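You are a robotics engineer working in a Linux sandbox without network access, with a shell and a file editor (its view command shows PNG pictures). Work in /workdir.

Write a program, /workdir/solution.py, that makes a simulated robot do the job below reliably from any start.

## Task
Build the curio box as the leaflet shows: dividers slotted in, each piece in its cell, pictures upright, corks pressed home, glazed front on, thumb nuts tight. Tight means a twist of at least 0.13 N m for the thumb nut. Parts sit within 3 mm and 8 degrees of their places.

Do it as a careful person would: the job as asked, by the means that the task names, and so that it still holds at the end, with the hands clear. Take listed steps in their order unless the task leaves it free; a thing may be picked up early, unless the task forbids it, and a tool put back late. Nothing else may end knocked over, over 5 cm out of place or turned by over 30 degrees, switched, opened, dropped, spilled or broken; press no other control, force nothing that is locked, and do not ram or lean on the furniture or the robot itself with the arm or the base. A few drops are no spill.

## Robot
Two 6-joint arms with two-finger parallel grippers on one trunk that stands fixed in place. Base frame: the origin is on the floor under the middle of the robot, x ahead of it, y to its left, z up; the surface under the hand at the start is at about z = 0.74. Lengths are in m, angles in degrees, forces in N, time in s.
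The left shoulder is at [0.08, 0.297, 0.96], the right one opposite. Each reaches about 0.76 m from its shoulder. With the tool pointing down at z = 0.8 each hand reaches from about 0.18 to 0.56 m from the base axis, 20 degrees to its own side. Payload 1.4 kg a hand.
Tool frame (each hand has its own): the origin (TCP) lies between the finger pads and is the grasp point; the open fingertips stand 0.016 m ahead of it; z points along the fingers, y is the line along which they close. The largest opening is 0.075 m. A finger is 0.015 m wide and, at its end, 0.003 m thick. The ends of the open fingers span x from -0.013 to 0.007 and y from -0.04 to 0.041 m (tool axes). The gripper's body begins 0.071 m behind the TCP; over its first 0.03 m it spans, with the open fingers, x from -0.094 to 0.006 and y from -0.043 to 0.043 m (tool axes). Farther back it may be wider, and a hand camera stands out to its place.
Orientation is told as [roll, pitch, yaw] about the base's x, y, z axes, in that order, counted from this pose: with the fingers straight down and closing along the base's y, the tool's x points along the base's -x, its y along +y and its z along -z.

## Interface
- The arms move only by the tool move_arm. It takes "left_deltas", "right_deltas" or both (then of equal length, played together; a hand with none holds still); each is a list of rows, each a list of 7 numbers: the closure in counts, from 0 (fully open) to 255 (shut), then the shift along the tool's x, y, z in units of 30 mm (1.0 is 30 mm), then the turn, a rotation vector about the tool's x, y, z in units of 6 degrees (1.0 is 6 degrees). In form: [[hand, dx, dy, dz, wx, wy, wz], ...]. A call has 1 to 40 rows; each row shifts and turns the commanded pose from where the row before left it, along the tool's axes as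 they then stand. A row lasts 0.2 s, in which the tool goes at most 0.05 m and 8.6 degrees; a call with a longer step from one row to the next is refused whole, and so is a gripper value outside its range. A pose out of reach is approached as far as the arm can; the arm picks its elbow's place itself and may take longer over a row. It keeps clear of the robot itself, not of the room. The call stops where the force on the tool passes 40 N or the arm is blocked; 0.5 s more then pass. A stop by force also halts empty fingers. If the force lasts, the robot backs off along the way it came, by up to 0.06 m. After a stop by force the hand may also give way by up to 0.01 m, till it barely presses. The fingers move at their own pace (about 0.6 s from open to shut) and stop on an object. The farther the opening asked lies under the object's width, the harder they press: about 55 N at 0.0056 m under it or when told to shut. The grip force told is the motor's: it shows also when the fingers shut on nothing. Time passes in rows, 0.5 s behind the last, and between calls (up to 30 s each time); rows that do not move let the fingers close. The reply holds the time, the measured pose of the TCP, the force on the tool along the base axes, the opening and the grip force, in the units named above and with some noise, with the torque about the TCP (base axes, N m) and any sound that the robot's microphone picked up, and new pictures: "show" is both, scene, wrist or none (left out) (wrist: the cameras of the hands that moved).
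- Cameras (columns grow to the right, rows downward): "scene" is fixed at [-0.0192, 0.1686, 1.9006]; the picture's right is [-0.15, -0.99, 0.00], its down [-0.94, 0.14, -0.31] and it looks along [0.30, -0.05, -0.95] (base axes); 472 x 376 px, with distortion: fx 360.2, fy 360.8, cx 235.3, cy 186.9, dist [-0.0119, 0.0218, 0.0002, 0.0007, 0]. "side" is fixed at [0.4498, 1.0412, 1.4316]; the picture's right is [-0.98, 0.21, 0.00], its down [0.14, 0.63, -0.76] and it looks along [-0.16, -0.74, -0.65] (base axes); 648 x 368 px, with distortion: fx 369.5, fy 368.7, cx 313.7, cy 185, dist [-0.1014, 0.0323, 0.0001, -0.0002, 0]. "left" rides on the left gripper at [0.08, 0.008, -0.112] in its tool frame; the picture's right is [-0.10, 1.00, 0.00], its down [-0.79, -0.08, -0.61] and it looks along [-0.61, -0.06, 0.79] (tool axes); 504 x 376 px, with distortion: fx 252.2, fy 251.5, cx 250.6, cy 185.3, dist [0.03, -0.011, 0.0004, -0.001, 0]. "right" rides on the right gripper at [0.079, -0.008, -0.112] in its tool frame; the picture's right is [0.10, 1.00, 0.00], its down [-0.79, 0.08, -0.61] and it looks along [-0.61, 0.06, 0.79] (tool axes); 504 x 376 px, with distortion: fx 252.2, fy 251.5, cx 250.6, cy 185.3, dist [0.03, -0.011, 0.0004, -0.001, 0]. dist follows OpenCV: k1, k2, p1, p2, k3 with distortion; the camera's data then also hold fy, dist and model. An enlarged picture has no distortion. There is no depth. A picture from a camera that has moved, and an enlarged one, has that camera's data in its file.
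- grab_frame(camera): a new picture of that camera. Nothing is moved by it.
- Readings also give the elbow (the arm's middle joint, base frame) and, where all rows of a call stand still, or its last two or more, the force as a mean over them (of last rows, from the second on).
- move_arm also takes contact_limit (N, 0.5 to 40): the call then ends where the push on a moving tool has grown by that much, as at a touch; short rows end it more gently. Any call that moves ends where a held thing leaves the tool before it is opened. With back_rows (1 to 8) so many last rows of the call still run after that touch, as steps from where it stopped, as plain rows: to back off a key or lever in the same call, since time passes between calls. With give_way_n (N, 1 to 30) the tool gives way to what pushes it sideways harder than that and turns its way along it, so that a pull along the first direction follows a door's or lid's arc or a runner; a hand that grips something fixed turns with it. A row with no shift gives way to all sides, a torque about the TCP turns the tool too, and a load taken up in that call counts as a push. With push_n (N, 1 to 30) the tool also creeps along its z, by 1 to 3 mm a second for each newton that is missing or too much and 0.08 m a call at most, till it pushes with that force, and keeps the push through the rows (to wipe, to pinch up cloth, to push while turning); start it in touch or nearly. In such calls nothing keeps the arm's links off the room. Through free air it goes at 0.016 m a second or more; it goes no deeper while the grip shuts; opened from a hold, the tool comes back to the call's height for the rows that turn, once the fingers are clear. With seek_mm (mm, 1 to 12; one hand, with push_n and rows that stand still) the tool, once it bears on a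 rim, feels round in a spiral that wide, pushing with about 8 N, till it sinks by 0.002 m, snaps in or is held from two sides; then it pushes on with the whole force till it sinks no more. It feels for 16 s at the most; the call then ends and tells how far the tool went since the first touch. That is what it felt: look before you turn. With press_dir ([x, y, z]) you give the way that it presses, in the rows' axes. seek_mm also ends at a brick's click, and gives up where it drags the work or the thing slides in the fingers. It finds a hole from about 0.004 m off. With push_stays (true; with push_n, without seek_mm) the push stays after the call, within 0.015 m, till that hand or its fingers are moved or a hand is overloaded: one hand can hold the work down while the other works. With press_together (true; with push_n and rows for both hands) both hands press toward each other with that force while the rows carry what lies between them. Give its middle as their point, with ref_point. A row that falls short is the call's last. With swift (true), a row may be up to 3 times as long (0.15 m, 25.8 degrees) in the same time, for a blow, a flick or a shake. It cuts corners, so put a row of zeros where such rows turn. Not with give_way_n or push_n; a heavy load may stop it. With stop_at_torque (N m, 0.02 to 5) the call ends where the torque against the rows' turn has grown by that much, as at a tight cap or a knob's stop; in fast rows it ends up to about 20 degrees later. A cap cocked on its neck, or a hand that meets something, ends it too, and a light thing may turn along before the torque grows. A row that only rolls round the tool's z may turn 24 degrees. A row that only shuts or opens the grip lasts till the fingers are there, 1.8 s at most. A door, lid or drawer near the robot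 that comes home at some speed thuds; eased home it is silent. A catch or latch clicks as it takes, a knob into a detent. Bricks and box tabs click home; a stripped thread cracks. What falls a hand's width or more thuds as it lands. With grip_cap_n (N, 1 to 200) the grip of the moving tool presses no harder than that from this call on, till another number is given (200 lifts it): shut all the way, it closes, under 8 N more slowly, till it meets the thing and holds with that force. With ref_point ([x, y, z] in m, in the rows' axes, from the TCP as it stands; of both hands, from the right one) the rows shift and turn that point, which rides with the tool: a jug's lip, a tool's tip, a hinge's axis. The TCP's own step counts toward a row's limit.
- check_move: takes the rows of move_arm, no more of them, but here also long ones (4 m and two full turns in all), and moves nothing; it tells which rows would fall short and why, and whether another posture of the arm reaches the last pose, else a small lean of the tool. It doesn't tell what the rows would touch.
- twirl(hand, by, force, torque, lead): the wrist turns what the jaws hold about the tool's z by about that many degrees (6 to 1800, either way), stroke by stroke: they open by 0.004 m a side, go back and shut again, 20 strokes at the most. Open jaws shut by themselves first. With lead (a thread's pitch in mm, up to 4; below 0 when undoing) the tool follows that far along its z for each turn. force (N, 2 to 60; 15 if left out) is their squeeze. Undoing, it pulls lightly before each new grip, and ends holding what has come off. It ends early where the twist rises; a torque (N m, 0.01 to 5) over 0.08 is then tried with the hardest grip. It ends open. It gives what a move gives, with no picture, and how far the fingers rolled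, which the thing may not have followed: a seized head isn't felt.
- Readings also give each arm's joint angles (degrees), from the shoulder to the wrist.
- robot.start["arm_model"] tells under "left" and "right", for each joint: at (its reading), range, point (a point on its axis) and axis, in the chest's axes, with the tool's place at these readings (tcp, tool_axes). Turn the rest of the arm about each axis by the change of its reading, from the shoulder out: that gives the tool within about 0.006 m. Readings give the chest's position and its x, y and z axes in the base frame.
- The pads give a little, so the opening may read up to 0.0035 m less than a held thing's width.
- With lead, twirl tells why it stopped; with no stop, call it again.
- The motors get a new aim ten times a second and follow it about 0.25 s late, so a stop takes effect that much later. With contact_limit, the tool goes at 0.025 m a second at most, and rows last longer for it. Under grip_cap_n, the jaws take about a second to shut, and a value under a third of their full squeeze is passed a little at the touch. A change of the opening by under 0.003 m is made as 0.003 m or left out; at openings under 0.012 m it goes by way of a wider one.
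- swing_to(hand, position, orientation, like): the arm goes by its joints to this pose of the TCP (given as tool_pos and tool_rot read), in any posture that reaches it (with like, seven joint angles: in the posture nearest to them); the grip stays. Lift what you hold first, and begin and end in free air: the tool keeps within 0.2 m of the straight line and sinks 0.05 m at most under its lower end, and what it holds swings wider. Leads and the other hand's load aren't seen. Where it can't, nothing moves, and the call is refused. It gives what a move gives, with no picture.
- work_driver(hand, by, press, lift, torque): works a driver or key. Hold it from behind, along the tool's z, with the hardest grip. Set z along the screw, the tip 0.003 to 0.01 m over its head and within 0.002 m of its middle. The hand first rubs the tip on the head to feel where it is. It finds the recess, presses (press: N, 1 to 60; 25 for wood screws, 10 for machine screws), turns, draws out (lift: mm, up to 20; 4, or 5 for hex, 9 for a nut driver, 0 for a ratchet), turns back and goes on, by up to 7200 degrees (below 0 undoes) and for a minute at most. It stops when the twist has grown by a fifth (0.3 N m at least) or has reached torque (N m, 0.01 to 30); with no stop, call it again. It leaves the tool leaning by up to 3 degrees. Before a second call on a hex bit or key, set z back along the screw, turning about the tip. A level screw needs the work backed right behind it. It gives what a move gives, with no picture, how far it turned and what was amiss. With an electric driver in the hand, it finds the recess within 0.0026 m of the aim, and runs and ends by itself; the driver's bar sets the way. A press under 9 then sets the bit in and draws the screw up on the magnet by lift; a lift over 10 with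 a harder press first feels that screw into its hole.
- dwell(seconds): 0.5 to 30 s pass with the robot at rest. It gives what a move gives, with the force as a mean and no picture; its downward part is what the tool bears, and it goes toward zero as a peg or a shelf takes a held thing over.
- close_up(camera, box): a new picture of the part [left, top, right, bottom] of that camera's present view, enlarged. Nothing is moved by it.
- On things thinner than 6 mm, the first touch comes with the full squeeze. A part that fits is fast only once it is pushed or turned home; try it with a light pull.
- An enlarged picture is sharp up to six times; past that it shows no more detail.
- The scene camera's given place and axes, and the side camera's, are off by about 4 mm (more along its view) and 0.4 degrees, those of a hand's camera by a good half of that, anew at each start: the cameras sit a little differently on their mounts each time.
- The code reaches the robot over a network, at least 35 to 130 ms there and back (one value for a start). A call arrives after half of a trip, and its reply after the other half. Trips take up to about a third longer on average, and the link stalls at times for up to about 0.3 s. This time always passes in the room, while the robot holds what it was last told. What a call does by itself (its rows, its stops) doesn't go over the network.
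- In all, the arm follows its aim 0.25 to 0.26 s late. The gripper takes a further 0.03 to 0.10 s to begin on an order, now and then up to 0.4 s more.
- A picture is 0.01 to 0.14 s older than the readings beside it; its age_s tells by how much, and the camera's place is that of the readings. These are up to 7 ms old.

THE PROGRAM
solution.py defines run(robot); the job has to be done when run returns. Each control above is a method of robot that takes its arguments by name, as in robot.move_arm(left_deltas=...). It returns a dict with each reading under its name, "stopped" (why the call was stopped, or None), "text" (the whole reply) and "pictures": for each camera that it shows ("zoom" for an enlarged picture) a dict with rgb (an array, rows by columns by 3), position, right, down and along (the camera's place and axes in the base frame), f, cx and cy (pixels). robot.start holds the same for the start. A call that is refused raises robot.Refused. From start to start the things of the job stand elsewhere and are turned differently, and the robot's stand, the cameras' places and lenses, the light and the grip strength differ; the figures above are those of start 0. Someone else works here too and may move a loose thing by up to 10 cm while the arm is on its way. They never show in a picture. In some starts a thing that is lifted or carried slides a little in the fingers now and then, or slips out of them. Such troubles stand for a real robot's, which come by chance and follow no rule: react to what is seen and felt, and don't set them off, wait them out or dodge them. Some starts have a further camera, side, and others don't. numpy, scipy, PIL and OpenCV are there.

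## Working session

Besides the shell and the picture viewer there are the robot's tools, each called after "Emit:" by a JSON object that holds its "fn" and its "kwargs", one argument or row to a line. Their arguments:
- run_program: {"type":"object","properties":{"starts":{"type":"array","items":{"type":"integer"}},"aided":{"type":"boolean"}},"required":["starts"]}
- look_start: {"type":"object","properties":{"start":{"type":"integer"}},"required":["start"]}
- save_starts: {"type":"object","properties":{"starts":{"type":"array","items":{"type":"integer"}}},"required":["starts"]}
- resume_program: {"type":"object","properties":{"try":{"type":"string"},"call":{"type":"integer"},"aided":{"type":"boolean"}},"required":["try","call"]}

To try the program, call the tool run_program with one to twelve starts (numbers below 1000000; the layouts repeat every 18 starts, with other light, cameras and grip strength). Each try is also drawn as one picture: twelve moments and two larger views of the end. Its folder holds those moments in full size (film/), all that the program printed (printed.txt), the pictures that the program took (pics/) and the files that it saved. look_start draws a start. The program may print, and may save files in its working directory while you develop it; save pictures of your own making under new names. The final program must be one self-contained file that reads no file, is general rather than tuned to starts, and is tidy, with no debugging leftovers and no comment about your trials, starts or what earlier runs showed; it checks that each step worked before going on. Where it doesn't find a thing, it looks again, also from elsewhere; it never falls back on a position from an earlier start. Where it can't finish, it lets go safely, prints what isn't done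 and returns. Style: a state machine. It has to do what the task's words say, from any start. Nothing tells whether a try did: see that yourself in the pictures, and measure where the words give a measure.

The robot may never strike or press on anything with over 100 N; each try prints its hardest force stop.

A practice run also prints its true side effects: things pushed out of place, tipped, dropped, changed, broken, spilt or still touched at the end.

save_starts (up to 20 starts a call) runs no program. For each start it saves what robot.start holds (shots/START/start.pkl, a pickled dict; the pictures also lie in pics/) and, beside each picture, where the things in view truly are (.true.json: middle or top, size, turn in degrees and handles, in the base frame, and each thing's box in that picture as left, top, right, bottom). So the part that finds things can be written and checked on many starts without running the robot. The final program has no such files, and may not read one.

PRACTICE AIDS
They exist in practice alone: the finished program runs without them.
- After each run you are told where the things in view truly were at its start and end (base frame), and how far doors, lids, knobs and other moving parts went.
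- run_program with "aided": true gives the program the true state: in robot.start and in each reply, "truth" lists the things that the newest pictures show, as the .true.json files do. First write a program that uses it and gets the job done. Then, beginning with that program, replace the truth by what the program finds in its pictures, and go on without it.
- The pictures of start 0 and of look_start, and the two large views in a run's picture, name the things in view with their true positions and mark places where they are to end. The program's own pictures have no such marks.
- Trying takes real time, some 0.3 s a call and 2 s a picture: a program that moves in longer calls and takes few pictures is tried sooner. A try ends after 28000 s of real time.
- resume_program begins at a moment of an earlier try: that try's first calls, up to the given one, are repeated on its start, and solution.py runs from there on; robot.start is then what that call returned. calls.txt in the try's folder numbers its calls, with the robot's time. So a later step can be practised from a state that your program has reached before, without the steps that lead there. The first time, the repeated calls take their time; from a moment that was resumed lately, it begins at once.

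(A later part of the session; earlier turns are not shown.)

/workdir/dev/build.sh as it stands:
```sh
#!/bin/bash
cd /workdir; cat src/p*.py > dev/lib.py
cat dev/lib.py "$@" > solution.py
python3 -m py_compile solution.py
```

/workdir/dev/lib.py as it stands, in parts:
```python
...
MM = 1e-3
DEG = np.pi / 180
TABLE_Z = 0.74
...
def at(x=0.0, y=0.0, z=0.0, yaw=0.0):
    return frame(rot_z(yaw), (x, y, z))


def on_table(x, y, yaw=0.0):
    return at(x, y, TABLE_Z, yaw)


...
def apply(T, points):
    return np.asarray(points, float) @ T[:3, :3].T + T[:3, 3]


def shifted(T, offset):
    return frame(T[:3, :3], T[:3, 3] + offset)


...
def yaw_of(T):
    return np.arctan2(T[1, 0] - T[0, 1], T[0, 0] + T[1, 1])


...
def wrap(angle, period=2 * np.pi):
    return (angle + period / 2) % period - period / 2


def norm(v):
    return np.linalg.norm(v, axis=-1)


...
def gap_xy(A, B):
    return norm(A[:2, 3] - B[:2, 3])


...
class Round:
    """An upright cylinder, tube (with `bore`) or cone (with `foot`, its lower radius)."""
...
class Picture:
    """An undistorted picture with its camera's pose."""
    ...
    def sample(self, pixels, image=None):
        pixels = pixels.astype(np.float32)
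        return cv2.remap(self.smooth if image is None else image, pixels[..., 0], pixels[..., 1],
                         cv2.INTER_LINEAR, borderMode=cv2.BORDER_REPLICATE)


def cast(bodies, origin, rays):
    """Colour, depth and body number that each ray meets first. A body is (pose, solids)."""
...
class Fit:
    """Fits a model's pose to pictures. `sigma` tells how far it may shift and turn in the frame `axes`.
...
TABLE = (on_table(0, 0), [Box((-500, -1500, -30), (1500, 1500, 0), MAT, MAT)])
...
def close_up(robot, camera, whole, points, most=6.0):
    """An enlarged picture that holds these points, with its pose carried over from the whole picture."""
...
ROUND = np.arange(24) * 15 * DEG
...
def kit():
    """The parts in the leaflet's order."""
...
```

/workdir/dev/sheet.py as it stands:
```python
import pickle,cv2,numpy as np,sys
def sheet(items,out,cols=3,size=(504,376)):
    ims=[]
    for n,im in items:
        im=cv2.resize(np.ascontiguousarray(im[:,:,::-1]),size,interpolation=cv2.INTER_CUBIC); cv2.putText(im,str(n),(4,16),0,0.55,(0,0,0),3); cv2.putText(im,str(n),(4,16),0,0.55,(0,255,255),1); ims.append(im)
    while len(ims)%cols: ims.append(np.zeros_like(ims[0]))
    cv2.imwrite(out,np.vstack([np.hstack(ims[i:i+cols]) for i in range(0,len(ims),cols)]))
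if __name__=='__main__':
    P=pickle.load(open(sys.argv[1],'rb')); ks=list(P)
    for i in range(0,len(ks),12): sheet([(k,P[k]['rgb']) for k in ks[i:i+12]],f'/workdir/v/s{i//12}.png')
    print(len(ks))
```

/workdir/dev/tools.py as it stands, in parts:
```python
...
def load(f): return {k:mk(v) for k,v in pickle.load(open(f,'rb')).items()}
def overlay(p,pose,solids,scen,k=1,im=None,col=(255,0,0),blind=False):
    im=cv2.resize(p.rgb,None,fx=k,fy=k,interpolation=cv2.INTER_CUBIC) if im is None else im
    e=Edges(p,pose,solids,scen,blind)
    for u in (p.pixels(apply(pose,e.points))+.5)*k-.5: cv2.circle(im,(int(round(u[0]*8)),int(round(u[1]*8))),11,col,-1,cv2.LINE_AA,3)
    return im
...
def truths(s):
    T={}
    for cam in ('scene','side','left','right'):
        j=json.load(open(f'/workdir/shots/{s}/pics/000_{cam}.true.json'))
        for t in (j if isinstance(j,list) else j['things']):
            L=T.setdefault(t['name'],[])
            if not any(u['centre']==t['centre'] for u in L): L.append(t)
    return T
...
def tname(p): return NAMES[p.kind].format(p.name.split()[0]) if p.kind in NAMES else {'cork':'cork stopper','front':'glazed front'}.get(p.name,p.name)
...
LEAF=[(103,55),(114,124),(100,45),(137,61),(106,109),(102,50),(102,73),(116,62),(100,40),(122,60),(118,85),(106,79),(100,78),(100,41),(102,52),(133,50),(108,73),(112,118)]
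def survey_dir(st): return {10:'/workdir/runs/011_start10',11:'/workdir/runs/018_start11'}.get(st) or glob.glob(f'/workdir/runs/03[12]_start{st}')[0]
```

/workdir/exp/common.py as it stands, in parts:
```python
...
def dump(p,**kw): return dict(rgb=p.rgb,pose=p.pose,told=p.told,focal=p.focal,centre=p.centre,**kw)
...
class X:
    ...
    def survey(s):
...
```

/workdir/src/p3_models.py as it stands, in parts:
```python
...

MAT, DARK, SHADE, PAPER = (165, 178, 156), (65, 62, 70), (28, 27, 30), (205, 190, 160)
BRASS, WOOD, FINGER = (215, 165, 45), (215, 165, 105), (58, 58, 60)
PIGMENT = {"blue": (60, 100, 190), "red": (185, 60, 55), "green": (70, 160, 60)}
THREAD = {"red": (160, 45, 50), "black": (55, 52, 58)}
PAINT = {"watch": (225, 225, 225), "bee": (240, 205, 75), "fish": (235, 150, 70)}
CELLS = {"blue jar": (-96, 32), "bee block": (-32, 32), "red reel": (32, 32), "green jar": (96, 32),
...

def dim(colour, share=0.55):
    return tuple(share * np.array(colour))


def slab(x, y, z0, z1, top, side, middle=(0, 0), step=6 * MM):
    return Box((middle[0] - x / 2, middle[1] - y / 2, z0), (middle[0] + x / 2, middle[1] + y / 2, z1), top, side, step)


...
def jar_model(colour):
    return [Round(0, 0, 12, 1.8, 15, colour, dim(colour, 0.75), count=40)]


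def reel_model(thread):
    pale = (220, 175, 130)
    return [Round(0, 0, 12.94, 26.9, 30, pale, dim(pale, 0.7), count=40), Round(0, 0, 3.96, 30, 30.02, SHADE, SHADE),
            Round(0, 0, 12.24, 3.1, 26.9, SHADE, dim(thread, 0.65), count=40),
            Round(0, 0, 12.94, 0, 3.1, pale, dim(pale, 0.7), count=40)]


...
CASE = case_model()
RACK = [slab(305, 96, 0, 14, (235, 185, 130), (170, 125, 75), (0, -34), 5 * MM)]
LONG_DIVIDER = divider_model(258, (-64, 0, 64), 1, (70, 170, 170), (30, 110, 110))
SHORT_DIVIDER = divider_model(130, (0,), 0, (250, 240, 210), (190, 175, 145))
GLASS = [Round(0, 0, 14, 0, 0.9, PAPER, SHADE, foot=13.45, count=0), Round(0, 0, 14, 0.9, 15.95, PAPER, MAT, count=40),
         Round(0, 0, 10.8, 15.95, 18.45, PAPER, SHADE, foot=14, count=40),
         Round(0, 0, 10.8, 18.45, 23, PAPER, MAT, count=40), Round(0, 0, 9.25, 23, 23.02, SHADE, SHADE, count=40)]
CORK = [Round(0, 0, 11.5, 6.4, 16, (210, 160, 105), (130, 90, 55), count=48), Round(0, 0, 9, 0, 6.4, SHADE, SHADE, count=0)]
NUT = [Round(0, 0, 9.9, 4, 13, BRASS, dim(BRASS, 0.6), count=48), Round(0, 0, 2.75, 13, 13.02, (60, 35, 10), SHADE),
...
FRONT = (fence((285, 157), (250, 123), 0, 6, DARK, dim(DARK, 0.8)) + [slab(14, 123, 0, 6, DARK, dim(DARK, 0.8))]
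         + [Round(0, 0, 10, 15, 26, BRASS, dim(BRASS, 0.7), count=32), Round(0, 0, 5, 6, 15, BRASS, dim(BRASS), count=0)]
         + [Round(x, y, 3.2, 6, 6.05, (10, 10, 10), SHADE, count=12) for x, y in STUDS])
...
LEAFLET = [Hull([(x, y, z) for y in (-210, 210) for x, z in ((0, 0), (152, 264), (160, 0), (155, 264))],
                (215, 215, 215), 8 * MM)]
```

```bash
cd /workdir; python3 - <<'E'
s=open('src/p3_models.py').read()
def rep(a,b):
    global s
    assert a in s,a
    s=s.replace(a,b)
rep('(65, 62, 70), (28, 27, 30), (205, 190, 160)','(74, 73, 75), (30, 29, 30), (205, 190, 160)')
rep('BRASS, WOOD, FINGER = (215, 165, 45), (215, 165, 105), (58, 58, 60)','BRASS, FINGER = (205, 160, 60), (58, 58, 60)')
rep('{"blue": (60, 100, 190), "red": (185, 60, 55), "green": (70, 160, 60)}','{"blue": (80, 118, 188), "red": (190, 84, 72), "green": (96, 158, 84)}')
rep('{"watch": (225, 225, 225), "bee": (240, 205, 75), "fish": (235, 150, 70)}','{"watch": (197, 189, 182), "bee": (225, 191, 105), "fish": (235, 168, 108)}')
rep('pale = (220, 175, 130)','pale = (232, 193, 148)')
rep('(235, 185, 130), (170, 125, 75)','(190, 155, 115), (135, 115, 82)')
rep('(70, 170, 170), (30, 110, 110)','(100, 160, 148), (55, 108, 100)')
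rep('(250, 240, 210), (190, 175, 145)','(240, 225, 192), (165, 147, 118)')
rep('(210, 160, 105), (130, 90, 55)','(218, 170, 113), (115, 90, 58)')
rep('(215, 215, 215), 8 * MM','(206, 198, 186), 8 * MM')
rep('Round(0, 0, 12, 1.8, 15, colour, dim(colour, 0.75), count=40)','Round(0, 0, 12, 1.8, 15, colour, dim(np.add(colour, MAT), 0.33), count=40)')
rep('def dim(colour, share=0.55)','def dim(colour, share=0.58)')
open('src/p3_models.py','w').write(s)
E
cat > src/p7_survey.py <<'E'


# ---------------------------------------------------------------------------------------------
# Finding things on the mat

BENCH = np.array([[0.12, -0.66], [0.88, 0.84]])


def tint(colour, mat=MAT):
    """How a colour differs from the mat's: two shares of hue and a lesser one of brightness."""
    r, g, b = np.moveaxis(np.log((colour + 25.0) / (np.asarray(mat) + 25.0)), -1, 0)
    return np.stack([r - g, b - g, 0.4 * (r + g + b) / 3], -1).astype(np.float32)


def mat_colour(colours):
    """Of the hues that many of these colours have, the greenest is the mat's."""
    colours = colours[colours.max(-1) > 60]
    if len(colours) < 100:
        return np.array(MAT, float)
    hues = np.clip(np.round(tint(colours)[:, :2] / 0.01), -60, 60).astype(int) + 60
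    counts = cv2.GaussianBlur(np.histogram2d(*hues.T, bins=np.arange(122))[0], (0, 0), 1.5)
    modes = np.argwhere((counts == cv2.dilate(counts, np.ones((7, 7)))) & (counts > 0.2 * counts.max()))
    return np.median(colours[norm(hues - modes[modes.sum(1).argmin()]) < 4], axis=0)


class Overview:
    """The tints that one camera sees over a part of the table, as a map in the plane of the small parts."""
    CELL, LEVEL = 1.5 * MM, TABLE_Z + 12 * MM

    def __init__(self, pictures, area, hiding=()):
        self.pictures, self.eye = pictures, pictures[0].pose[:3, 3]
        x, y = np.meshgrid(*(np.arange(low, high, self.CELL) for low, high in area.T), indexing="ij")
        self.points = np.dstack([x, y, 0 * x + self.LEVEL])
        whole = pictures[0].sample(pictures[0].pixels(self.points))
        self.seen, colour = pictures[0].inside(pictures[0].pixels(self.points)), whole.copy()
        for tile in pictures[1:]:
            pixels = tile.pixels(self.points)
            inside = tile.inside(pixels, 1) & self.seen
            if inside.sum() > 100:
                values = tile.sample(pixels)[inside]
                colour[inside] = values * np.median((whole[inside] + 1) / (values + 1), axis=0)
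        self.hide(hiding)
        tints = tint(colour * MAT / mat_colour(colour[self.seen][::5]))
        plain = (self.seen & (norm(tints[..., :2]) < 0.06) & (abs(tints[..., 2]) < 0.2)).astype(np.float32)
        sums = cv2.blur(np.dstack([tints * plain[..., None], plain]), (75, 75))
        self.tints = tints - sums[..., :3] / (sums[..., 3:] + 0.03)
        self.bare = self.seen & (norm(self.tints * [1, 1, 0.4]) < 0.07)
        patches = cv2.findNonZero(cv2.erode(self.bare.astype(np.uint8), np.ones((13, 13))))
        self.mat = np.zeros(x.shape, np.uint8)
        if patches is not None:
            cv2.fillConvexPoly(self.mat, cv2.convexHull(patches), 1)
        self.mat = cv2.dilate(self.mat, np.ones((13, 13))) > 0

    def hide(self, bodies, margin=2):
        """Leaves out what these bodies cover."""
        covered = np.zeros(self.seen.shape, np.uint8)
        for corners in (apply(pose, solid.corners()) for pose, solids in bodies for solid in solids):
            reach = (self.LEVEL - self.eye[2]) / np.minimum(corners[:, 2:] - self.eye[2], -5 * MM)
            cells = self.cell(self.eye + (corners - self.eye) * reach)
            cv2.fillConvexPoly(covered, cv2.convexHull(cells[:, ::-1].astype(np.int32)), 1)
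        self.seen = self.seen & (cv2.dilate(covered, np.ones((2 * margin + 1,) * 2)) == 0)

    def cell(self, points):
        return np.round((points[..., :2] - self.points[0, 0, :2]) / self.CELL).astype(int)

    def render(self, pose, solids, step):
        """The model's tints on a patch of the map, where it covers it, and the patch's first cell."""
        corners = apply(pose, np.vstack([solid.corners() for solid in solids]))
        cells = self.cell(self.eye + (corners - self.eye) * (self.LEVEL - self.eye[2]) / (corners[:, 2:] - self.eye[2]))
        first = cells.min(0) - 3 * step
        x, y = np.meshgrid(*(self.points[0, 0, k] + np.arange(first[k], cells[:, k].max() + 4 * step, step) * self.CELL
                             for k in range(2)), indexing="ij")
        rays = np.c_[x.ravel(), y.ravel(), 0 * x.ravel() + self.LEVEL] - self.eye
        colour = cast([(pose, solids)], self.eye, rays)[0].reshape(*x.shape, 3)
        cover = cv2.dilate(np.isfinite(colour[..., 0]).astype(np.float32), np.ones((5, 5)))
        return cv2.GaussianBlur(np.nan_to_num(tint(colour)), (0, 0), 0.6), cover, first

    def match(self, pose, solids, reach, step=1):
        """Slides the model up to `reach`. Gives its best likeness to the map, up to 1, and its pose there."""
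        (model, cover, first), slide = self.render(pose, solids, step), int(reach / self.CELL / step)
        rows, columns = (first[k] + np.arange(-slide, model.shape[k] + slide) * step for k in range(2))
        i, j = np.ix_(np.clip(rows, 0, self.seen.shape[0] - 1), np.clip(columns, 0, self.seen.shape[1] - 1))
        known = (self.seen[i, j] & self.mat[i, j] & (i == rows[:, None]) & (j == columns)).astype(np.float32)
        tints = self.tints[i, j] * known[..., None]
        common, own, other = (cv2.matchTemplate(a, b, cv2.TM_CCORR) for a, b in (
            (tints, model), (0.3 + 0.7 * known, (model**2).sum(-1)), ((tints**2).sum(-1), cover)))
        likeness = 2 * common / (own + other + 1e-6)
        best = np.array(np.unravel_index(likeness.argmax(), likeness.shape))
        return float(likeness.max()), shifted(pose, np.r_[(best - slide) * step * self.CELL, 0])

    def best(self, poses, solids, reach, step=1):
        return max((self.match(pose, solids, reach, step) for pose in poses), key=lambda match: match[0])

    def find_large(self, solids, turns):
        """The likeness and the pose of a large thing, which may also stand the other way round."""
        middle = self.points.mean((0, 1))
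        pose = self.best([on_table(*middle[:2], yaw) for yaw in turns], solids, 0.75, 4)[1]
        flips = (0, np.pi) if np.ptp(turns) > 2 else (0,)
        pose = self.best([pose @ at(yaw=flip + a * DEG) for flip in flips for a in (-4, 0, 4)], solids, 0.08, 3)[1]
        return self.best([pose @ at(yaw=a * DEG) for a in (-2, -1, 0, 1, 2)], solids, 0.012, 2)

    def find_small(self, models):
        """For each spot on the mat that is as large as a part, the likeness and the pose of each model."""
        foreign = ~self.bare & self.seen & self.mat
        foreign = cv2.morphologyEx(foreign.astype(np.uint8), cv2.MORPH_CLOSE, np.ones((3, 3)))
        depth = cv2.GaussianBlur(cv2.distanceTransform(foreign, cv2.DIST_L2, 5), (0, 0), 2) * self.CELL
        spots = []
        for i, j in np.argwhere((depth > 3.5 * MM) & (depth == cv2.dilate(depth, np.ones((15, 15))))):
            here, spot = on_table(*self.points[i, j, :2]), {}
            for name, solids in models.items():
                spot[name] = self.match(here, solids, 12 * MM)
                if "block" in name and depth[i, j] > 7 * MM and spot[name][0] > 0.4:
                    pose = self.best([spot[name][1] @ at(yaw=a) for a in ROUND[:12]], solids, 5 * MM)[1]
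                    spot[name] = self.best([pose @ at(yaw=a * DEG) for a in range(-6, 7, 3)], solids, 3 * MM)
            spots.append((*max(spot.values(), key=lambda match: match[0]), spot))
        spots.sort(key=lambda spot: -spot[0])
        return [spot for k, (likeness, pose, spot) in enumerate(spots)
                if likeness > 0.55 and all(gap_xy(pose, better[1]) > 19 * MM for better in spots[:k])]


def scan(robot, camera, area, fix=np.eye(4)):
    """A fixed camera's picture, followed by close-ups that cover the area at about a pixel a millimetre."""
    whole = Picture(robot.grab_frame(camera=camera)["pictures"][camera])
    whole.pose = fix @ whole.told
    x, y = np.meshgrid(*(np.arange(low, high, 0.02) for low, high in area.T))
    points = np.c_[x.ravel(), y.ravel(), 0 * x.ravel() + TABLE_Z]
    pixels = whole.pixels(points)
    pixels = pixels[whole.inside(pixels)]
    size = whole.size / np.clip(norm(points.mean(0) - whole.pose[:3, 3]) / whole.focal[0] / MM, 1, 6)
    pictures = [whole]
    if len(pixels):
        low, span = pixels.min(0), np.ptp(pixels, axis=0)
        counts = np.maximum(np.ceil(span / (0.92 * size)), 1)
        for index in np.unique(np.minimum((pixels - low) // ((span + 1) / counts), counts - 1), axis=0):
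            corner = np.clip(low + (index + 0.5) * span / counts - size / 2, 0, whole.size - size)
            tile = Picture(robot.close_up(camera=camera, box=[int(v) for v in (*corner, *(corner + size))])["pictures"]["zoom"])
            tile.pose = fix @ tile.told
            pictures.append(tile)
    return pictures
E
dev/build.sh; cd dev; cat > t36.py <<'E'
from tools import *
from scipy.optimize import linear_sum_assignment
PARTS=[p for p in kit() if p.kind not in('divider','front')]; KINDS={p.name:p.solids for p in PARTS}
FULL=RACK+[slab(258,3,5,40,LONG_DIVIDER[0].top,LONG_DIVIDER[0].side)]+[slab(130,3,5,40,SHORT_DIVIDER[0].top,SHORT_DIVIDER[0].side,m) for m in ((-80,-34),(80,-34),(0,-68))]
def err(T,t): return np.r_[(T[:2,3]-t['centre'][:2])/MM,wrap(yaw_of(T)-t['yaw']*DEG)/DEG]
out={}
for st in (map(int,sys.argv[1:]) if sys.argv[1:] else range(18)):
    P=list(load(survey_dir(st)+'/survey.pkl').values()); T=truths(st); t0=time.process_time(); O=Overview(P,BENCH); s=f'{st} '; R={}
    for name,S,turns in (('black curio case',CASE,np.arange(0,180,10)*DEG),('leaf',LEAFLET,[0.]),('long divider',FULL,np.arange(0,180,10)*DEG),('glazed front',FRONT,np.arange(0,180,10)*DEG)):
        sc,X=O.find_large(S,turns); R[name]=X; s+=f'|{sc:.2f} '
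        O.hide([(X,S)]); c=T['black curio case'][0]['centre']
        s+=','.join(map(str,err(X,T[name][0] if name in T else dict(centre=np.add(c[:2],np.array(LEAF[st])*MM),yaw=0)).round().astype(int)))
    t1=time.process_time(); F=O.find_small(KINDS); M=np.array([[f[p.name][0] for f in F] for p in PARTS]); a,b=linear_sum_assignment(-M); bad=[]; L=[]; ye=[]
    for i,j in zip(a,b):
        p=PARTS[i]; X=F[j][p.name][1]; L.append((p.name,X)); ts=T.get(tname(p),[])
        if ts and p.kind!='cork' and min(norm(err(X,t)[:2]) for t in ts)>25: bad.append(p.name)
        if p.kind=='block' and ts: ye.append(round(wrap(err(X,ts[0])[2],180)))
    out[st]=(R,L); lo=M[a,b].argmin()
    print(s,len(F),bad,ye,PARTS[a[lo]].name,round(M[a,b].min(),2),sum(M[:,b].argmax(0)!=M[:,b].argmax(0)[...]),f'{t1-t0:.1f} {time.process_time()-t1:.1f}')
pickle.dump(out,open('det.pkl','wb'))
E
python3 t36.py
```

```text
0 |0.89 0,8,0|0.56 4,0,1|0.67 -99,4,-178|0.87 1,9,179 18 [] [0, 1, -1] red reel 0.74 0 2.0 1.1
1 |0.88 9,-6,0|0.61 0,16,-2|0.81 -79,3,-180|0.92 11,-2,179 15 [] [-2, 0, 1] watch block 0.7 0 2.0 1.0
2 |0.88 2,0,0|0.48 -6,2,-1|0.60 -104,-5,-179|0.92 0,1,-180 16 [] [1, -1, 1] cork 0.71 0 2.0 1.4
3 |0.88 -2,-5,0|0.59 -5,-48,0|0.83 -83,-3,-180|0.92 -3,-6,-180 21 [] [-2, -1, -1] watch block 0.73 0 1.7 4.7
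4 |0.89 -9,-4,0|0.63 0,-3,2|0.81 -95,-15,-180|0.93 -9,-2,-180 14 ['red reel', 'black reel'] [2, -2, -1] watch block 0.71 0 2.0 1.0
5 |0.86 1,-12,-1|0.58 -6,-23,2|0.80 -89,-12,179|0.91 -1,-12,-180 19 [] [5, -2, 0] watch block 0.69 0 1.9 8.6
6 |0.88 3,1,0|0.56 5,-1,0|0.66 -101,3,-178|0.86 5,3,-180 20 [] [0, -1, 0] red jar 0.65 0 1.7 1.2
7 |0.89 -2,13,-1|0.57 5,4,2|0.66 -103,9,-179|0.92 -1,18,-180 20 [] [-2, 1, 2] red reel 0.78 0 1.7 2.2
8 |0.85 -3,4,0|0.62 -13,-9,2|0.82 -91,0,-180|0.92 -3,8,-180 16 [] [-2, 0, 0] watch block 0.75 0 2.0 4.7
9 |0.90 -3,2,0|0.57 -6,0,0|0.77 -94,-9,179|0.93 -1,5,-180 17 [] [0, 0, 1] red reel 0.77 0 2.0 1.2
10 |0.88 0,17,-1|0.61 -1,16,-2|0.80 -91,22,-180|0.91 3,15,-180 16 ['fish block'] [2, 0, -1] red reel 0.78 0 1.8 4.5
11 |0.86 -3,2,-1|0.61 -1,-5,0|0.82 -92,0,-180|0.92 -3,3,-180 16 [] [86, 0, -3] watch block 0.64 0 1.8 1.6
12 |0.88 -7,-5,0|0.63 -9,-4,0|0.82 -92,-9,178|0.91 -8,-3,-180 21 [] [0, 1, -1] watch block 0.76 0 1.9 11.2
13 |0.85 -4,1,0|0.63 -11,-1,0|0.82 -91,4,-180|0.91 -5,-2,-180 17 [] [1, 1, 1] red reel 0.78 0 2.0 2.1
14 |0.87 -9,-8,0|0.59 6,-6,4|0.82 -94,-5,-180|0.93 -8,-9,-180 17 [] [-7, 1, 0] watch block 0.73 0 1.7 1.9
15 |0.90 1,-17,0|0.57 -5,-5,0|0.76 -88,-23,-180|0.94 1,-15,-180 16 [] [3, 0, 1] red reel 0.76 0 1.9 1.3
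16 |0.87 4,5,-1|0.61 -2,96,-1|0.81 -83,8,179|0.92 5,4,179 21 [] [4, -1, -1] red reel 0.72 0 1.9 3.6
17 |0.88 9,-1,0|0.62 0,7,2|0.77 4,-4,-2|0.94 10,-2,-180 16 ['red reel', 'black reel', 'watch block'] [36, -2, 2] watch block 0.76 0 1.8 0.9
```

```bash
cd /workdir/dev; cat > t38.py <<'E'
from tools import *
np.set_printoptions(precision=2)
FULL=RACK+[slab(258,3,5,40,LONG_DIVIDER[0].top,LONG_DIVIDER[0].side)]+[slab(130,3,5,40,SHORT_DIVIDER[0].top,SHORT_DIVIDER[0].side,m) for m in ((-80,-34),(80,-34),(0,-68))]
D=pickle.load(open('det.pkl','rb')); ims=[]
for st in (3,0,16):
    P=list(load(survey_dir(st)+'/survey.pkl').values()); O=Overview(P,BENCH); T=truths(st); t=T['long divider'][0]; X=on_table(*t['centre'][:2],t['yaw']*DEG); print(t['centre'],t['yaw'],[u['centre'] for u in T['short divider']])
    m,c,f=O.render(X,FULL,1); r=O.tints[f[0]:f[0]+m.shape[0],f[1]:f[1]+m.shape[1]]; print(O.match(X,FULL,.02)[0],np.median(r[15:-15,20:-20].reshape(-1,3),0),np.median(m[15:-15,20:-20].reshape(-1,3),0))
    z=min(P[1:],key=lambda p:norm(p.pixels(X[:3,3])-p.size/2)); ims+=[(st,overlay(z,X,FULL,[TABLE])),('m',np.clip(128+np.vstack([m[::-1,::-1],r[::-1,::-1]])*250,0,255).astype(np.uint8))]
sheet(ims,'../v/a.png',2)
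E
python3 t38.py
```

```text
[0.645, -0.341, 0.762] -90.0 [[0.611, -0.261, 0.762], [0.611, -0.421, 0.762], [0.577, -0.342, 0.762]]
0.9004099369049072 [ 0.25 -0.12 -0.04] [ 0.24 -0.14 -0.03]
[0.501, -0.095, 0.762] -90.0 [[0.467, -0.015, 0.762], [0.467, -0.175, 0.762], [0.433, -0.095, 0.762]]
0.9524165987968445 [ 0.24 -0.13 -0.01] [ 0.24 -0.14 -0.03]
[0.642, -0.321, 0.762] -89.0 [[0.607, -0.242, 0.762], [0.609, -0.402, 0.762], [0.574, -0.322, 0.762]]
0.8804450035095215 [ 0.23 -0.11 -0.04] [ 0.24 -0.14 -0.03]
```

```bash
cd /workdir; python3 - <<'E'
s=open('src/p3_models.py').read()
def rep(a,b):
    global s
    assert a in s,a
    s=s.replace(a,b)
rep('(135, 115, 82), (0, -34), 5 * MM)]','(135, 115, 82), step=5 * MM)]')
rep('''GLASS = [''','''RACK_SLOTS = [(258, (0, 34)), (130, (-80, 0)), (130, (80, 0)), (130, (0, -34))]
FULL_RACK = RACK + [slab(length, 3, 5, 40, like[0].top, like[0].side, middle)
                    for (length, middle), like in zip(RACK_SLOTS, [LONG_DIVIDER] + 3 * [SHORT_DIVIDER])]
GLASS = [''')
open('src/p3_models.py','w').write(s)
s=open('src/p7_survey.py').read()
rep('''        tints = self.tints[i, j] * known[..., None]
''','''        tints = self.tints[i, j] * known[..., None]
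        if solids is LEAFLET:
            tints, model = (known * ~self.bare[i, j])[..., None], np.sign(norm(model))[..., None]
''')
rep('solids, 0.08, 3)','solids, 0.03, 3)')
open('src/p7_survey.py','w').write(s)
s=open('dev/t36.py').read()
rep("('leaf',LEAFLET,[0.]),('long divider',FULL,np.arange(0,180,10)*DEG),('glazed front',FRONT,np.arange(0,180,10)*DEG)","('long divider',FULL_RACK,np.arange(0,180,10)*DEG),('glazed front',FRONT,np.arange(0,180,10)*DEG),('leaf',LEAFLET,[0.])")
rep("O.hide([(X,S)]);","O.hide([(X,S)],3); X=X@at(0,.034*(S is FULL_RACK));")
rep(",sum(M[:,b].argmax(0)!=M[:,b].argmax(0)[...])",",[round(float(M[:,j].max()),2) for j in range(len(F)) if j not in b]")
open('dev/t36.py','w').write(s)
E
dev/build.sh; cd dev; python3 t36.py
```

```text
0 |0.89 0,8,0|0.94 2,6,0|0.87 1,9,179|0.87 19,-5,1 15 [] [0, 1, -1] red reel 0.74 [] 1.8 0.8
1 |0.88 9,-6,0|0.89 9,-13,0|0.92 11,-2,179|0.95 15,28,-4 18 [] [-2, 0, 1] watch block 0.7 [0.62, 0.61, 0.56] 1.9 1.0
2 |0.88 2,0,0|0.61 -101,-8,-180|0.92 0,1,-180|0.74 16,8,-2 15 [] [1, -1, 1] cork 0.7 [] 1.8 1.8
3 |0.88 -2,-5,0|0.90 1,-3,0|0.92 -3,-6,-180|0.96 23,-63,4 17 [] [-2, -1, -1] watch block 0.73 [0.64, 0.61] 1.6 0.9
4 |0.89 -9,-4,0|0.92 -7,-5,0|0.93 -9,-2,-180|0.96 17,10,-2 18 ['red reel', 'black reel'] [2, -2, -1] thumb nut 0.64 [0.69, 0.67, 0.61] 1.8 0.9
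5 |0.86 1,-12,-1|0.86 -1,-12,0|0.91 -1,-12,-180|0.97 13,-26,2 15 [] [5, -2, 0] watch block 0.69 [] 1.8 1.0
6 |0.88 3,1,0|0.94 -1,4,0|0.86 5,3,-180|0.85 17,8,-1 16 [] [0, -1, 0] red reel 0.78 [0.58] 1.7 1.0
7 |0.89 -2,13,-1|0.94 1,12,0|0.92 -1,18,-180|0.86 20,14,-1 18 [] [-2, 1, -1] red reel 0.78 [0.59, 0.57, 0.56] 1.8 1.5
8 |0.85 -3,4,0|0.89 -3,0,0|0.92 -3,8,-180|0.96 -2,-6,0 15 [] [-2, 0, 0] watch block 0.75 [] 1.9 0.9
9 |0.90 -3,2,0|0.94 -5,4,-1|0.93 -1,5,-180|0.91 9,3,1 15 [] [0, 0, 1] red reel 0.77 [] 2.0 0.9
10 |0.88 0,17,-1|0.93 -3,22,0|0.91 3,15,-180|0.92 13,19,-1 15 ['fish block'] [2, 0, -1] red reel 0.78 [] 1.8 0.9
11 |0.86 -3,2,-1|0.89 -4,0,0|0.92 -3,3,-180|0.97 17,9,-4 20 ['watch block'] [80, 0, -3] watch block 0.69 [0.67, 0.66, 0.64, 0.59, 0.59] 1.7 1.0
12 |0.88 -7,-5,0|0.86 -7,-8,0|0.91 -8,-3,-180|0.98 13,5,-3 18 [] [0, 1, -1] watch block 0.76 [0.73, 0.69, 0.55] 1.9 1.4
13 |0.85 -4,1,0|0.92 -3,0,0|0.91 -5,-2,-180|0.94 0,8,-1 16 [] [1, 1, 1] red reel 0.78 [0.65] 1.9 1.1
14 |0.87 -9,-8,0|0.86 -6,-5,1|0.93 -8,-9,-180|0.97 15,7,-2 19 [] [-7, 1, 0] watch block 0.73 [0.65, 0.64, 0.62, 0.6] 1.7 1.2
15 |0.90 1,-17,0|0.93 5,-20,0|0.94 1,-15,-180|0.92 10,-8,0 15 [] [3, 0, 1] red reel 0.76 [] 1.9 0.9
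16 |0.87 4,5,-1|0.87 1,9,0|0.92 5,4,179|0.95 16,108,-2 19 [] [4, -1, -1] red reel 0.72 [0.7, 0.64, 0.62, 0.6] 1.8 1.0
17 |0.88 9,-1,0|0.88 10,-4,0|0.94 10,-2,-180|0.97 26,23,-2 18 ['red reel', 'black reel'] [0, -2, 2] watch block 0.72 [0.68, 0.64, 0.56] 1.7 0.9
```

```bash
cd /workdir; sed -i 's/solids, 0.03, 3)/solids, 0.05, 3)/; s/np.sign(norm(model))\[..., None\]/np.minimum(norm(model) \/ 0.1, 1)[..., None]/' src/p7_survey.py; dev/build.sh; cd dev; python3 t36.py 2 3 16 11 12 4 17 1| cut -c1-200; cat > t42.py <<'E'
from tools import *
D=pickle.load(open('det.pkl','rb')); ims=[]
for st in (3,16,11,12,4,17):
    p=list(load(survey_dir(st)+'/survey.pkl').values())[0]; R,L=D[st]; im=None
    for n,S in (('leaf',LEAFLET),('black curio case',CASE),('long divider',FULL_RACK),('glazed front',FRONT)): im=overlay(p,R[n],S,[TABLE],2,im)
    for n,X in L: u=p.pixels(X[:3,3])*2; cv2.putText(im,''.join(w[0] for w in n.split()),(int(u[0])+8,int(u[1])),0,.45,(0,0,255),1)
    ims.append((st,im))
sheet(ims,'../v/a.png',3,(660,526))
E
python3 t42.py
```

```text
2 |0.88 2,0,0|0.92 5,-6,1|0.92 0,1,-180|0.76 -18,9,-6 15 [] [1, -1, 1] red reel 0.76 [] 2.0 1.0
3 |0.88 -2,-5,0|0.90 1,-3,0|0.92 -3,-6,-180|0.98 2,-51,0 16 [] [-2, -1, -1] watch block 0.73 [0.64] 1.7 0.9
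16 |0.87 4,5,-1|0.87 1,9,0|0.92 5,4,179|0.97 1,94,0 16 [] [4, -1, -1] red reel 0.72 [0.7] 1.8 0.8
11 |0.86 -3,2,-1|0.89 -4,0,0|0.92 -3,3,-180|0.99 0,-2,-1 15 [] [86, 0, -3] watch block 0.64 [] 1.9 0.9
12 |0.88 -7,-5,0|0.86 -7,-8,0|0.91 -8,-3,-180|0.97 -6,-4,0 16 [] [0, 1, -1] watch block 0.76 [0.55] 1.9 7.5
4 |0.89 -9,-4,0|0.92 -7,-5,0|0.93 -9,-2,-180|0.98 0,-5,2 14 ['red reel', 'black reel'] [2, -2, -1] watch block 0.71 [] 1.9 0.8
17 |0.88 9,-1,0|0.88 10,-4,0|0.94 10,-2,-180|0.98 5,5,3 16 ['red reel', 'black reel'] [0, -2, 2] watch block 0.72 [0.61] 1.7 0.9
1 |0.88 9,-6,0|0.89 9,-13,0|0.92 11,-2,179|0.96 -2,16,-2 15 [] [-2, 0, 1] watch block 0.7 [] 2.0 0.9
```

View /workdir/v/a.png

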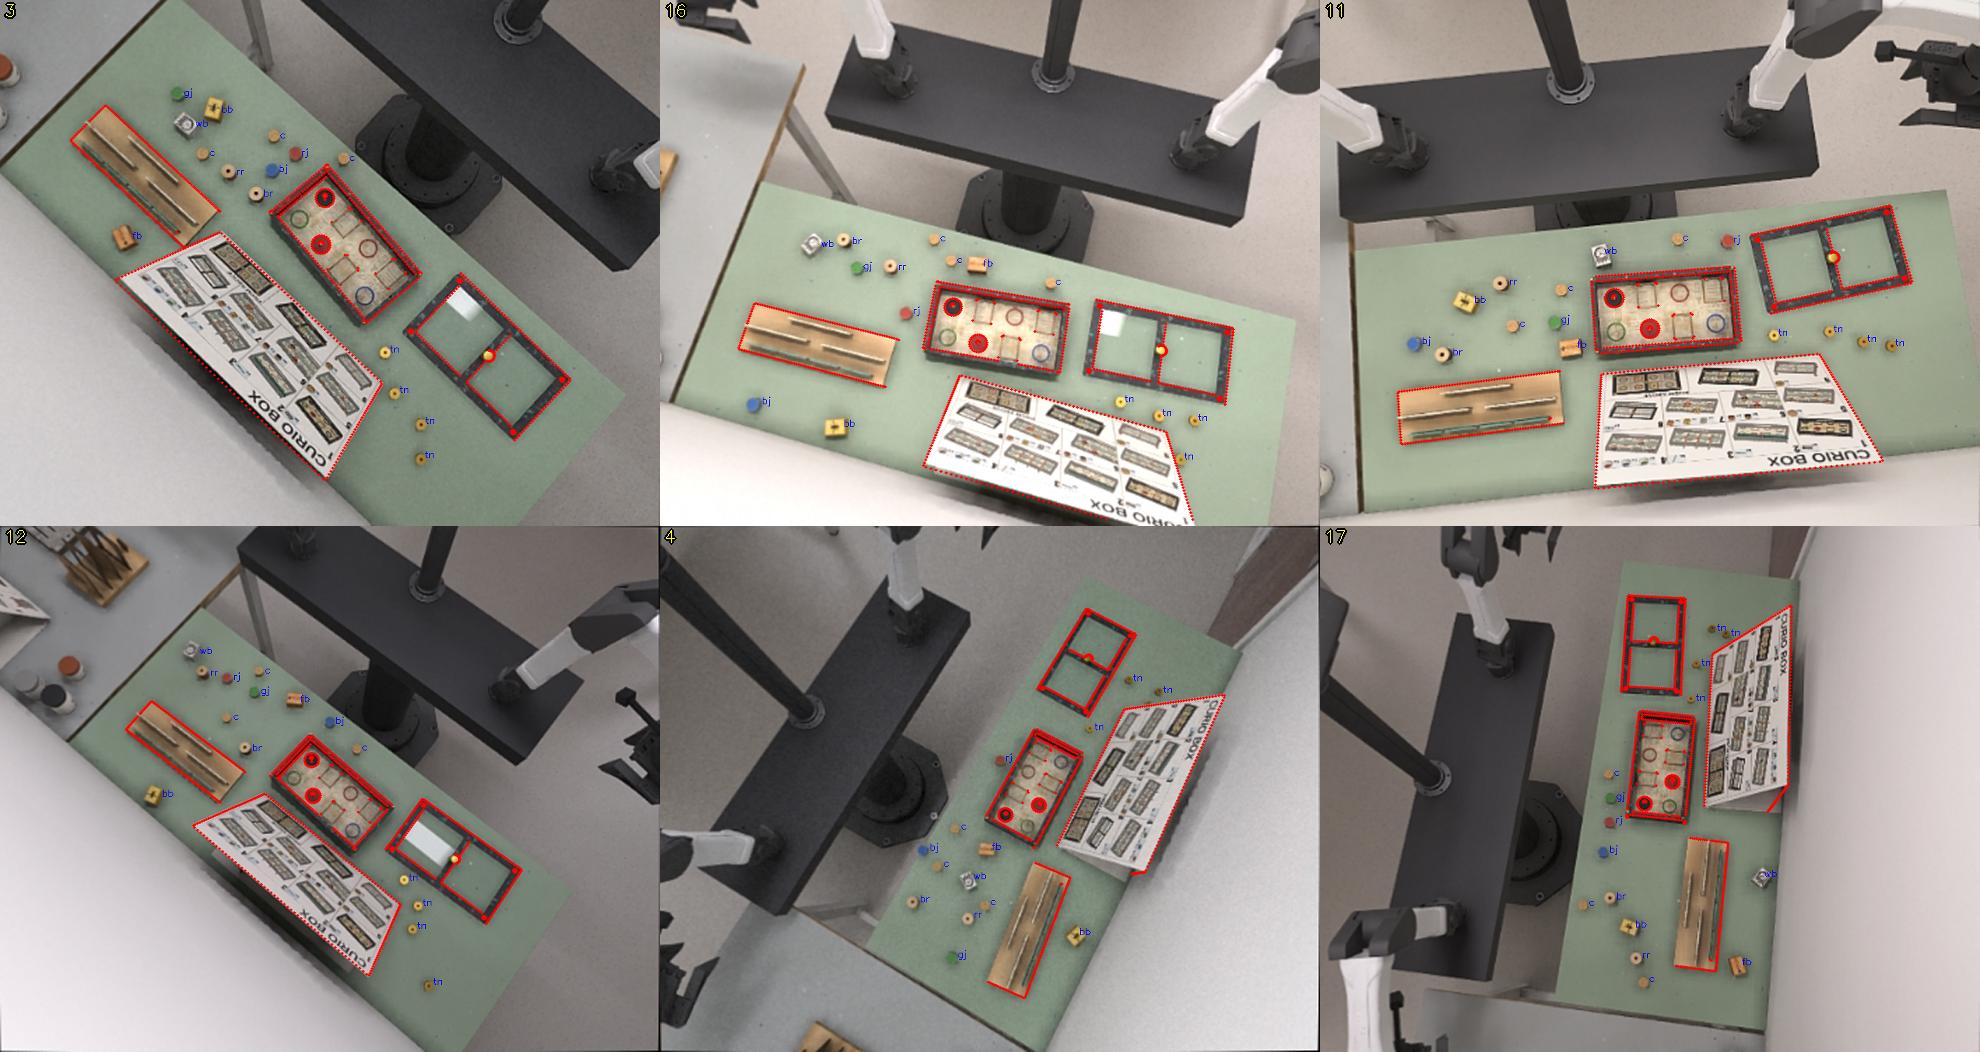

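```bash
cd /workdir/dev; python3 t36.py >/dev/null; cat > t43.py <<'E'
from tools import *
D=pickle.load(open('det.pkl','rb')); K={p.name:p for p in kit()}; rows=[]; F={}
def face(p,X,step=.5,half=(17,22)):
    x,y=np.meshgrid(np.arange(-half[0],half[0],step)+step/2,-np.arange(-half[1],half[1],step)-step/2)
    return p.sample(p.pixels(apply(X,np.dstack([x,y,0*x+26])*MM)))
for n in ('watch block','bee block','fish block'):
    row=[]
    for st in range(18):
        P=list(load(survey_dir(st)+'/survey.pkl').values()); X=dict(D[st][1])[n]; t=truths(st)[tname(K[n])][0]; X=on_table(*X[:2,3],t['yaw']*DEG)
        z=min(P[1:],key=lambda p:np.abs((p.pixels(X[:3,3])-p.size/2)/p.size).max()); f=Fit([z],X,K[n].solids,[TABLE],[.002,.002,1e-4,1e-4,1e-4,.02],rounds=(3,2,2)); row.append(face(z,f.pose))
    m=np.mean([r/r.mean((0,1))*r.mean() for r in row],0); F[n]=row; rows.append(np.hstack(row[:12]+[m]))
pickle.dump(F,open('faces.pkl','wb'))
cv2.imwrite('../v/a.png',cv2.resize(np.vstack(rows),None,fx=2,fy=2)[...,::-1])
E
python3 t43.py
```

```text
[ WARN:0@1.115] global loadsave.cpp:1063 imwrite_ Unsupported depth image for selected encoder is fallbacked to CV_8U.
```

View /workdir/v/a.png

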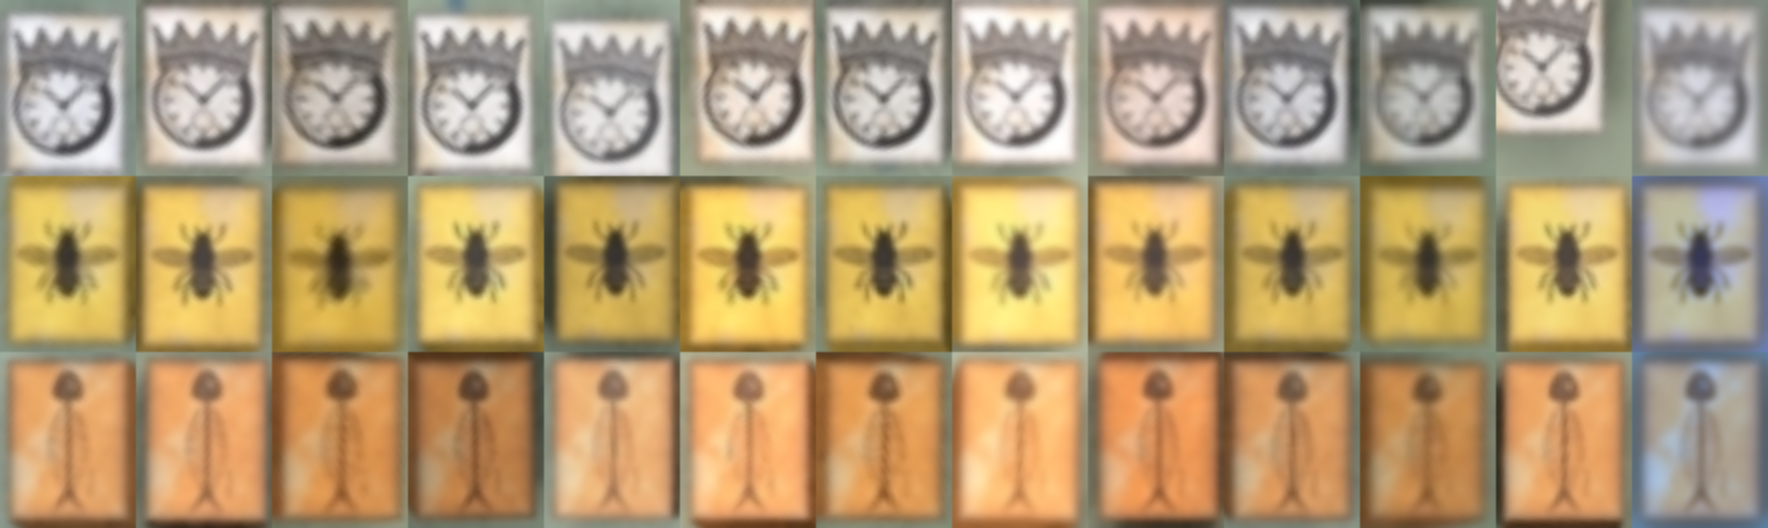

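```bash
cd /workdir/dev; cat > t44.py <<'E'
from tools import *
F=pickle.load(open('faces.pkl','rb')); out={}
for n,row in F.items():
    B=[(r[...,2]/r[...,2].mean()).astype(np.float32) for r in row]; m=np.mean(B,0)
    for it in range(3):
        A=[]; S=[]
        for b in B:
            c=cv2.matchTemplate(np.pad(b,8,mode='edge'),m[8:-8,8:-8],cv2.TM_CCOEFF_NORMED); i,j=np.unravel_index(c.argmax(),c.shape)
            if c.max()>.6: A.append(np.pad(b,16,mode='edge')[i:i+88,j:j+68]); S.append((i-16,j-16))
        s=np.median(S,0).round().astype(int); m=np.roll(np.mean(A,0),s,(0,1))
    t=cv2.resize(m[9:79,9:59],(10,14),interpolation=cv2.INTER_AREA); t=((t-t.min())/np.ptp(t)*9).round().astype(int); out[n.split()[0]]=' '.join(''.join(map(str,r)) for r in t)
for k,v in out.items(): print(f'    "{k}": "{v[:77]}"\n{" "*(8+len(k))}"{v[77:]}",')
E
python3 t44.py
```

```text
    "watch": "8858567577 5625246374 2222223243 2111112224 1124332115 2357774416 2456865505 "
             "4675458713 4688478713 4577667505 3466656217 5346330068 6643003798 5787778887",
    "bee": "4445689987 4555689986 5545578886 5544346665 5554015665 3334005433 3222003333 "
           "4443114676 4433015575 4433014565 4544444554 5555544444 5555544444 4555544444",
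    "fish": "4434237654 3443023665 3343003554 3345435444 3345423444 3454422344 4675322343 "
            "5775322333 6665322333 8764323333 9853223343 9844213343 7644114344 6433223434",
```

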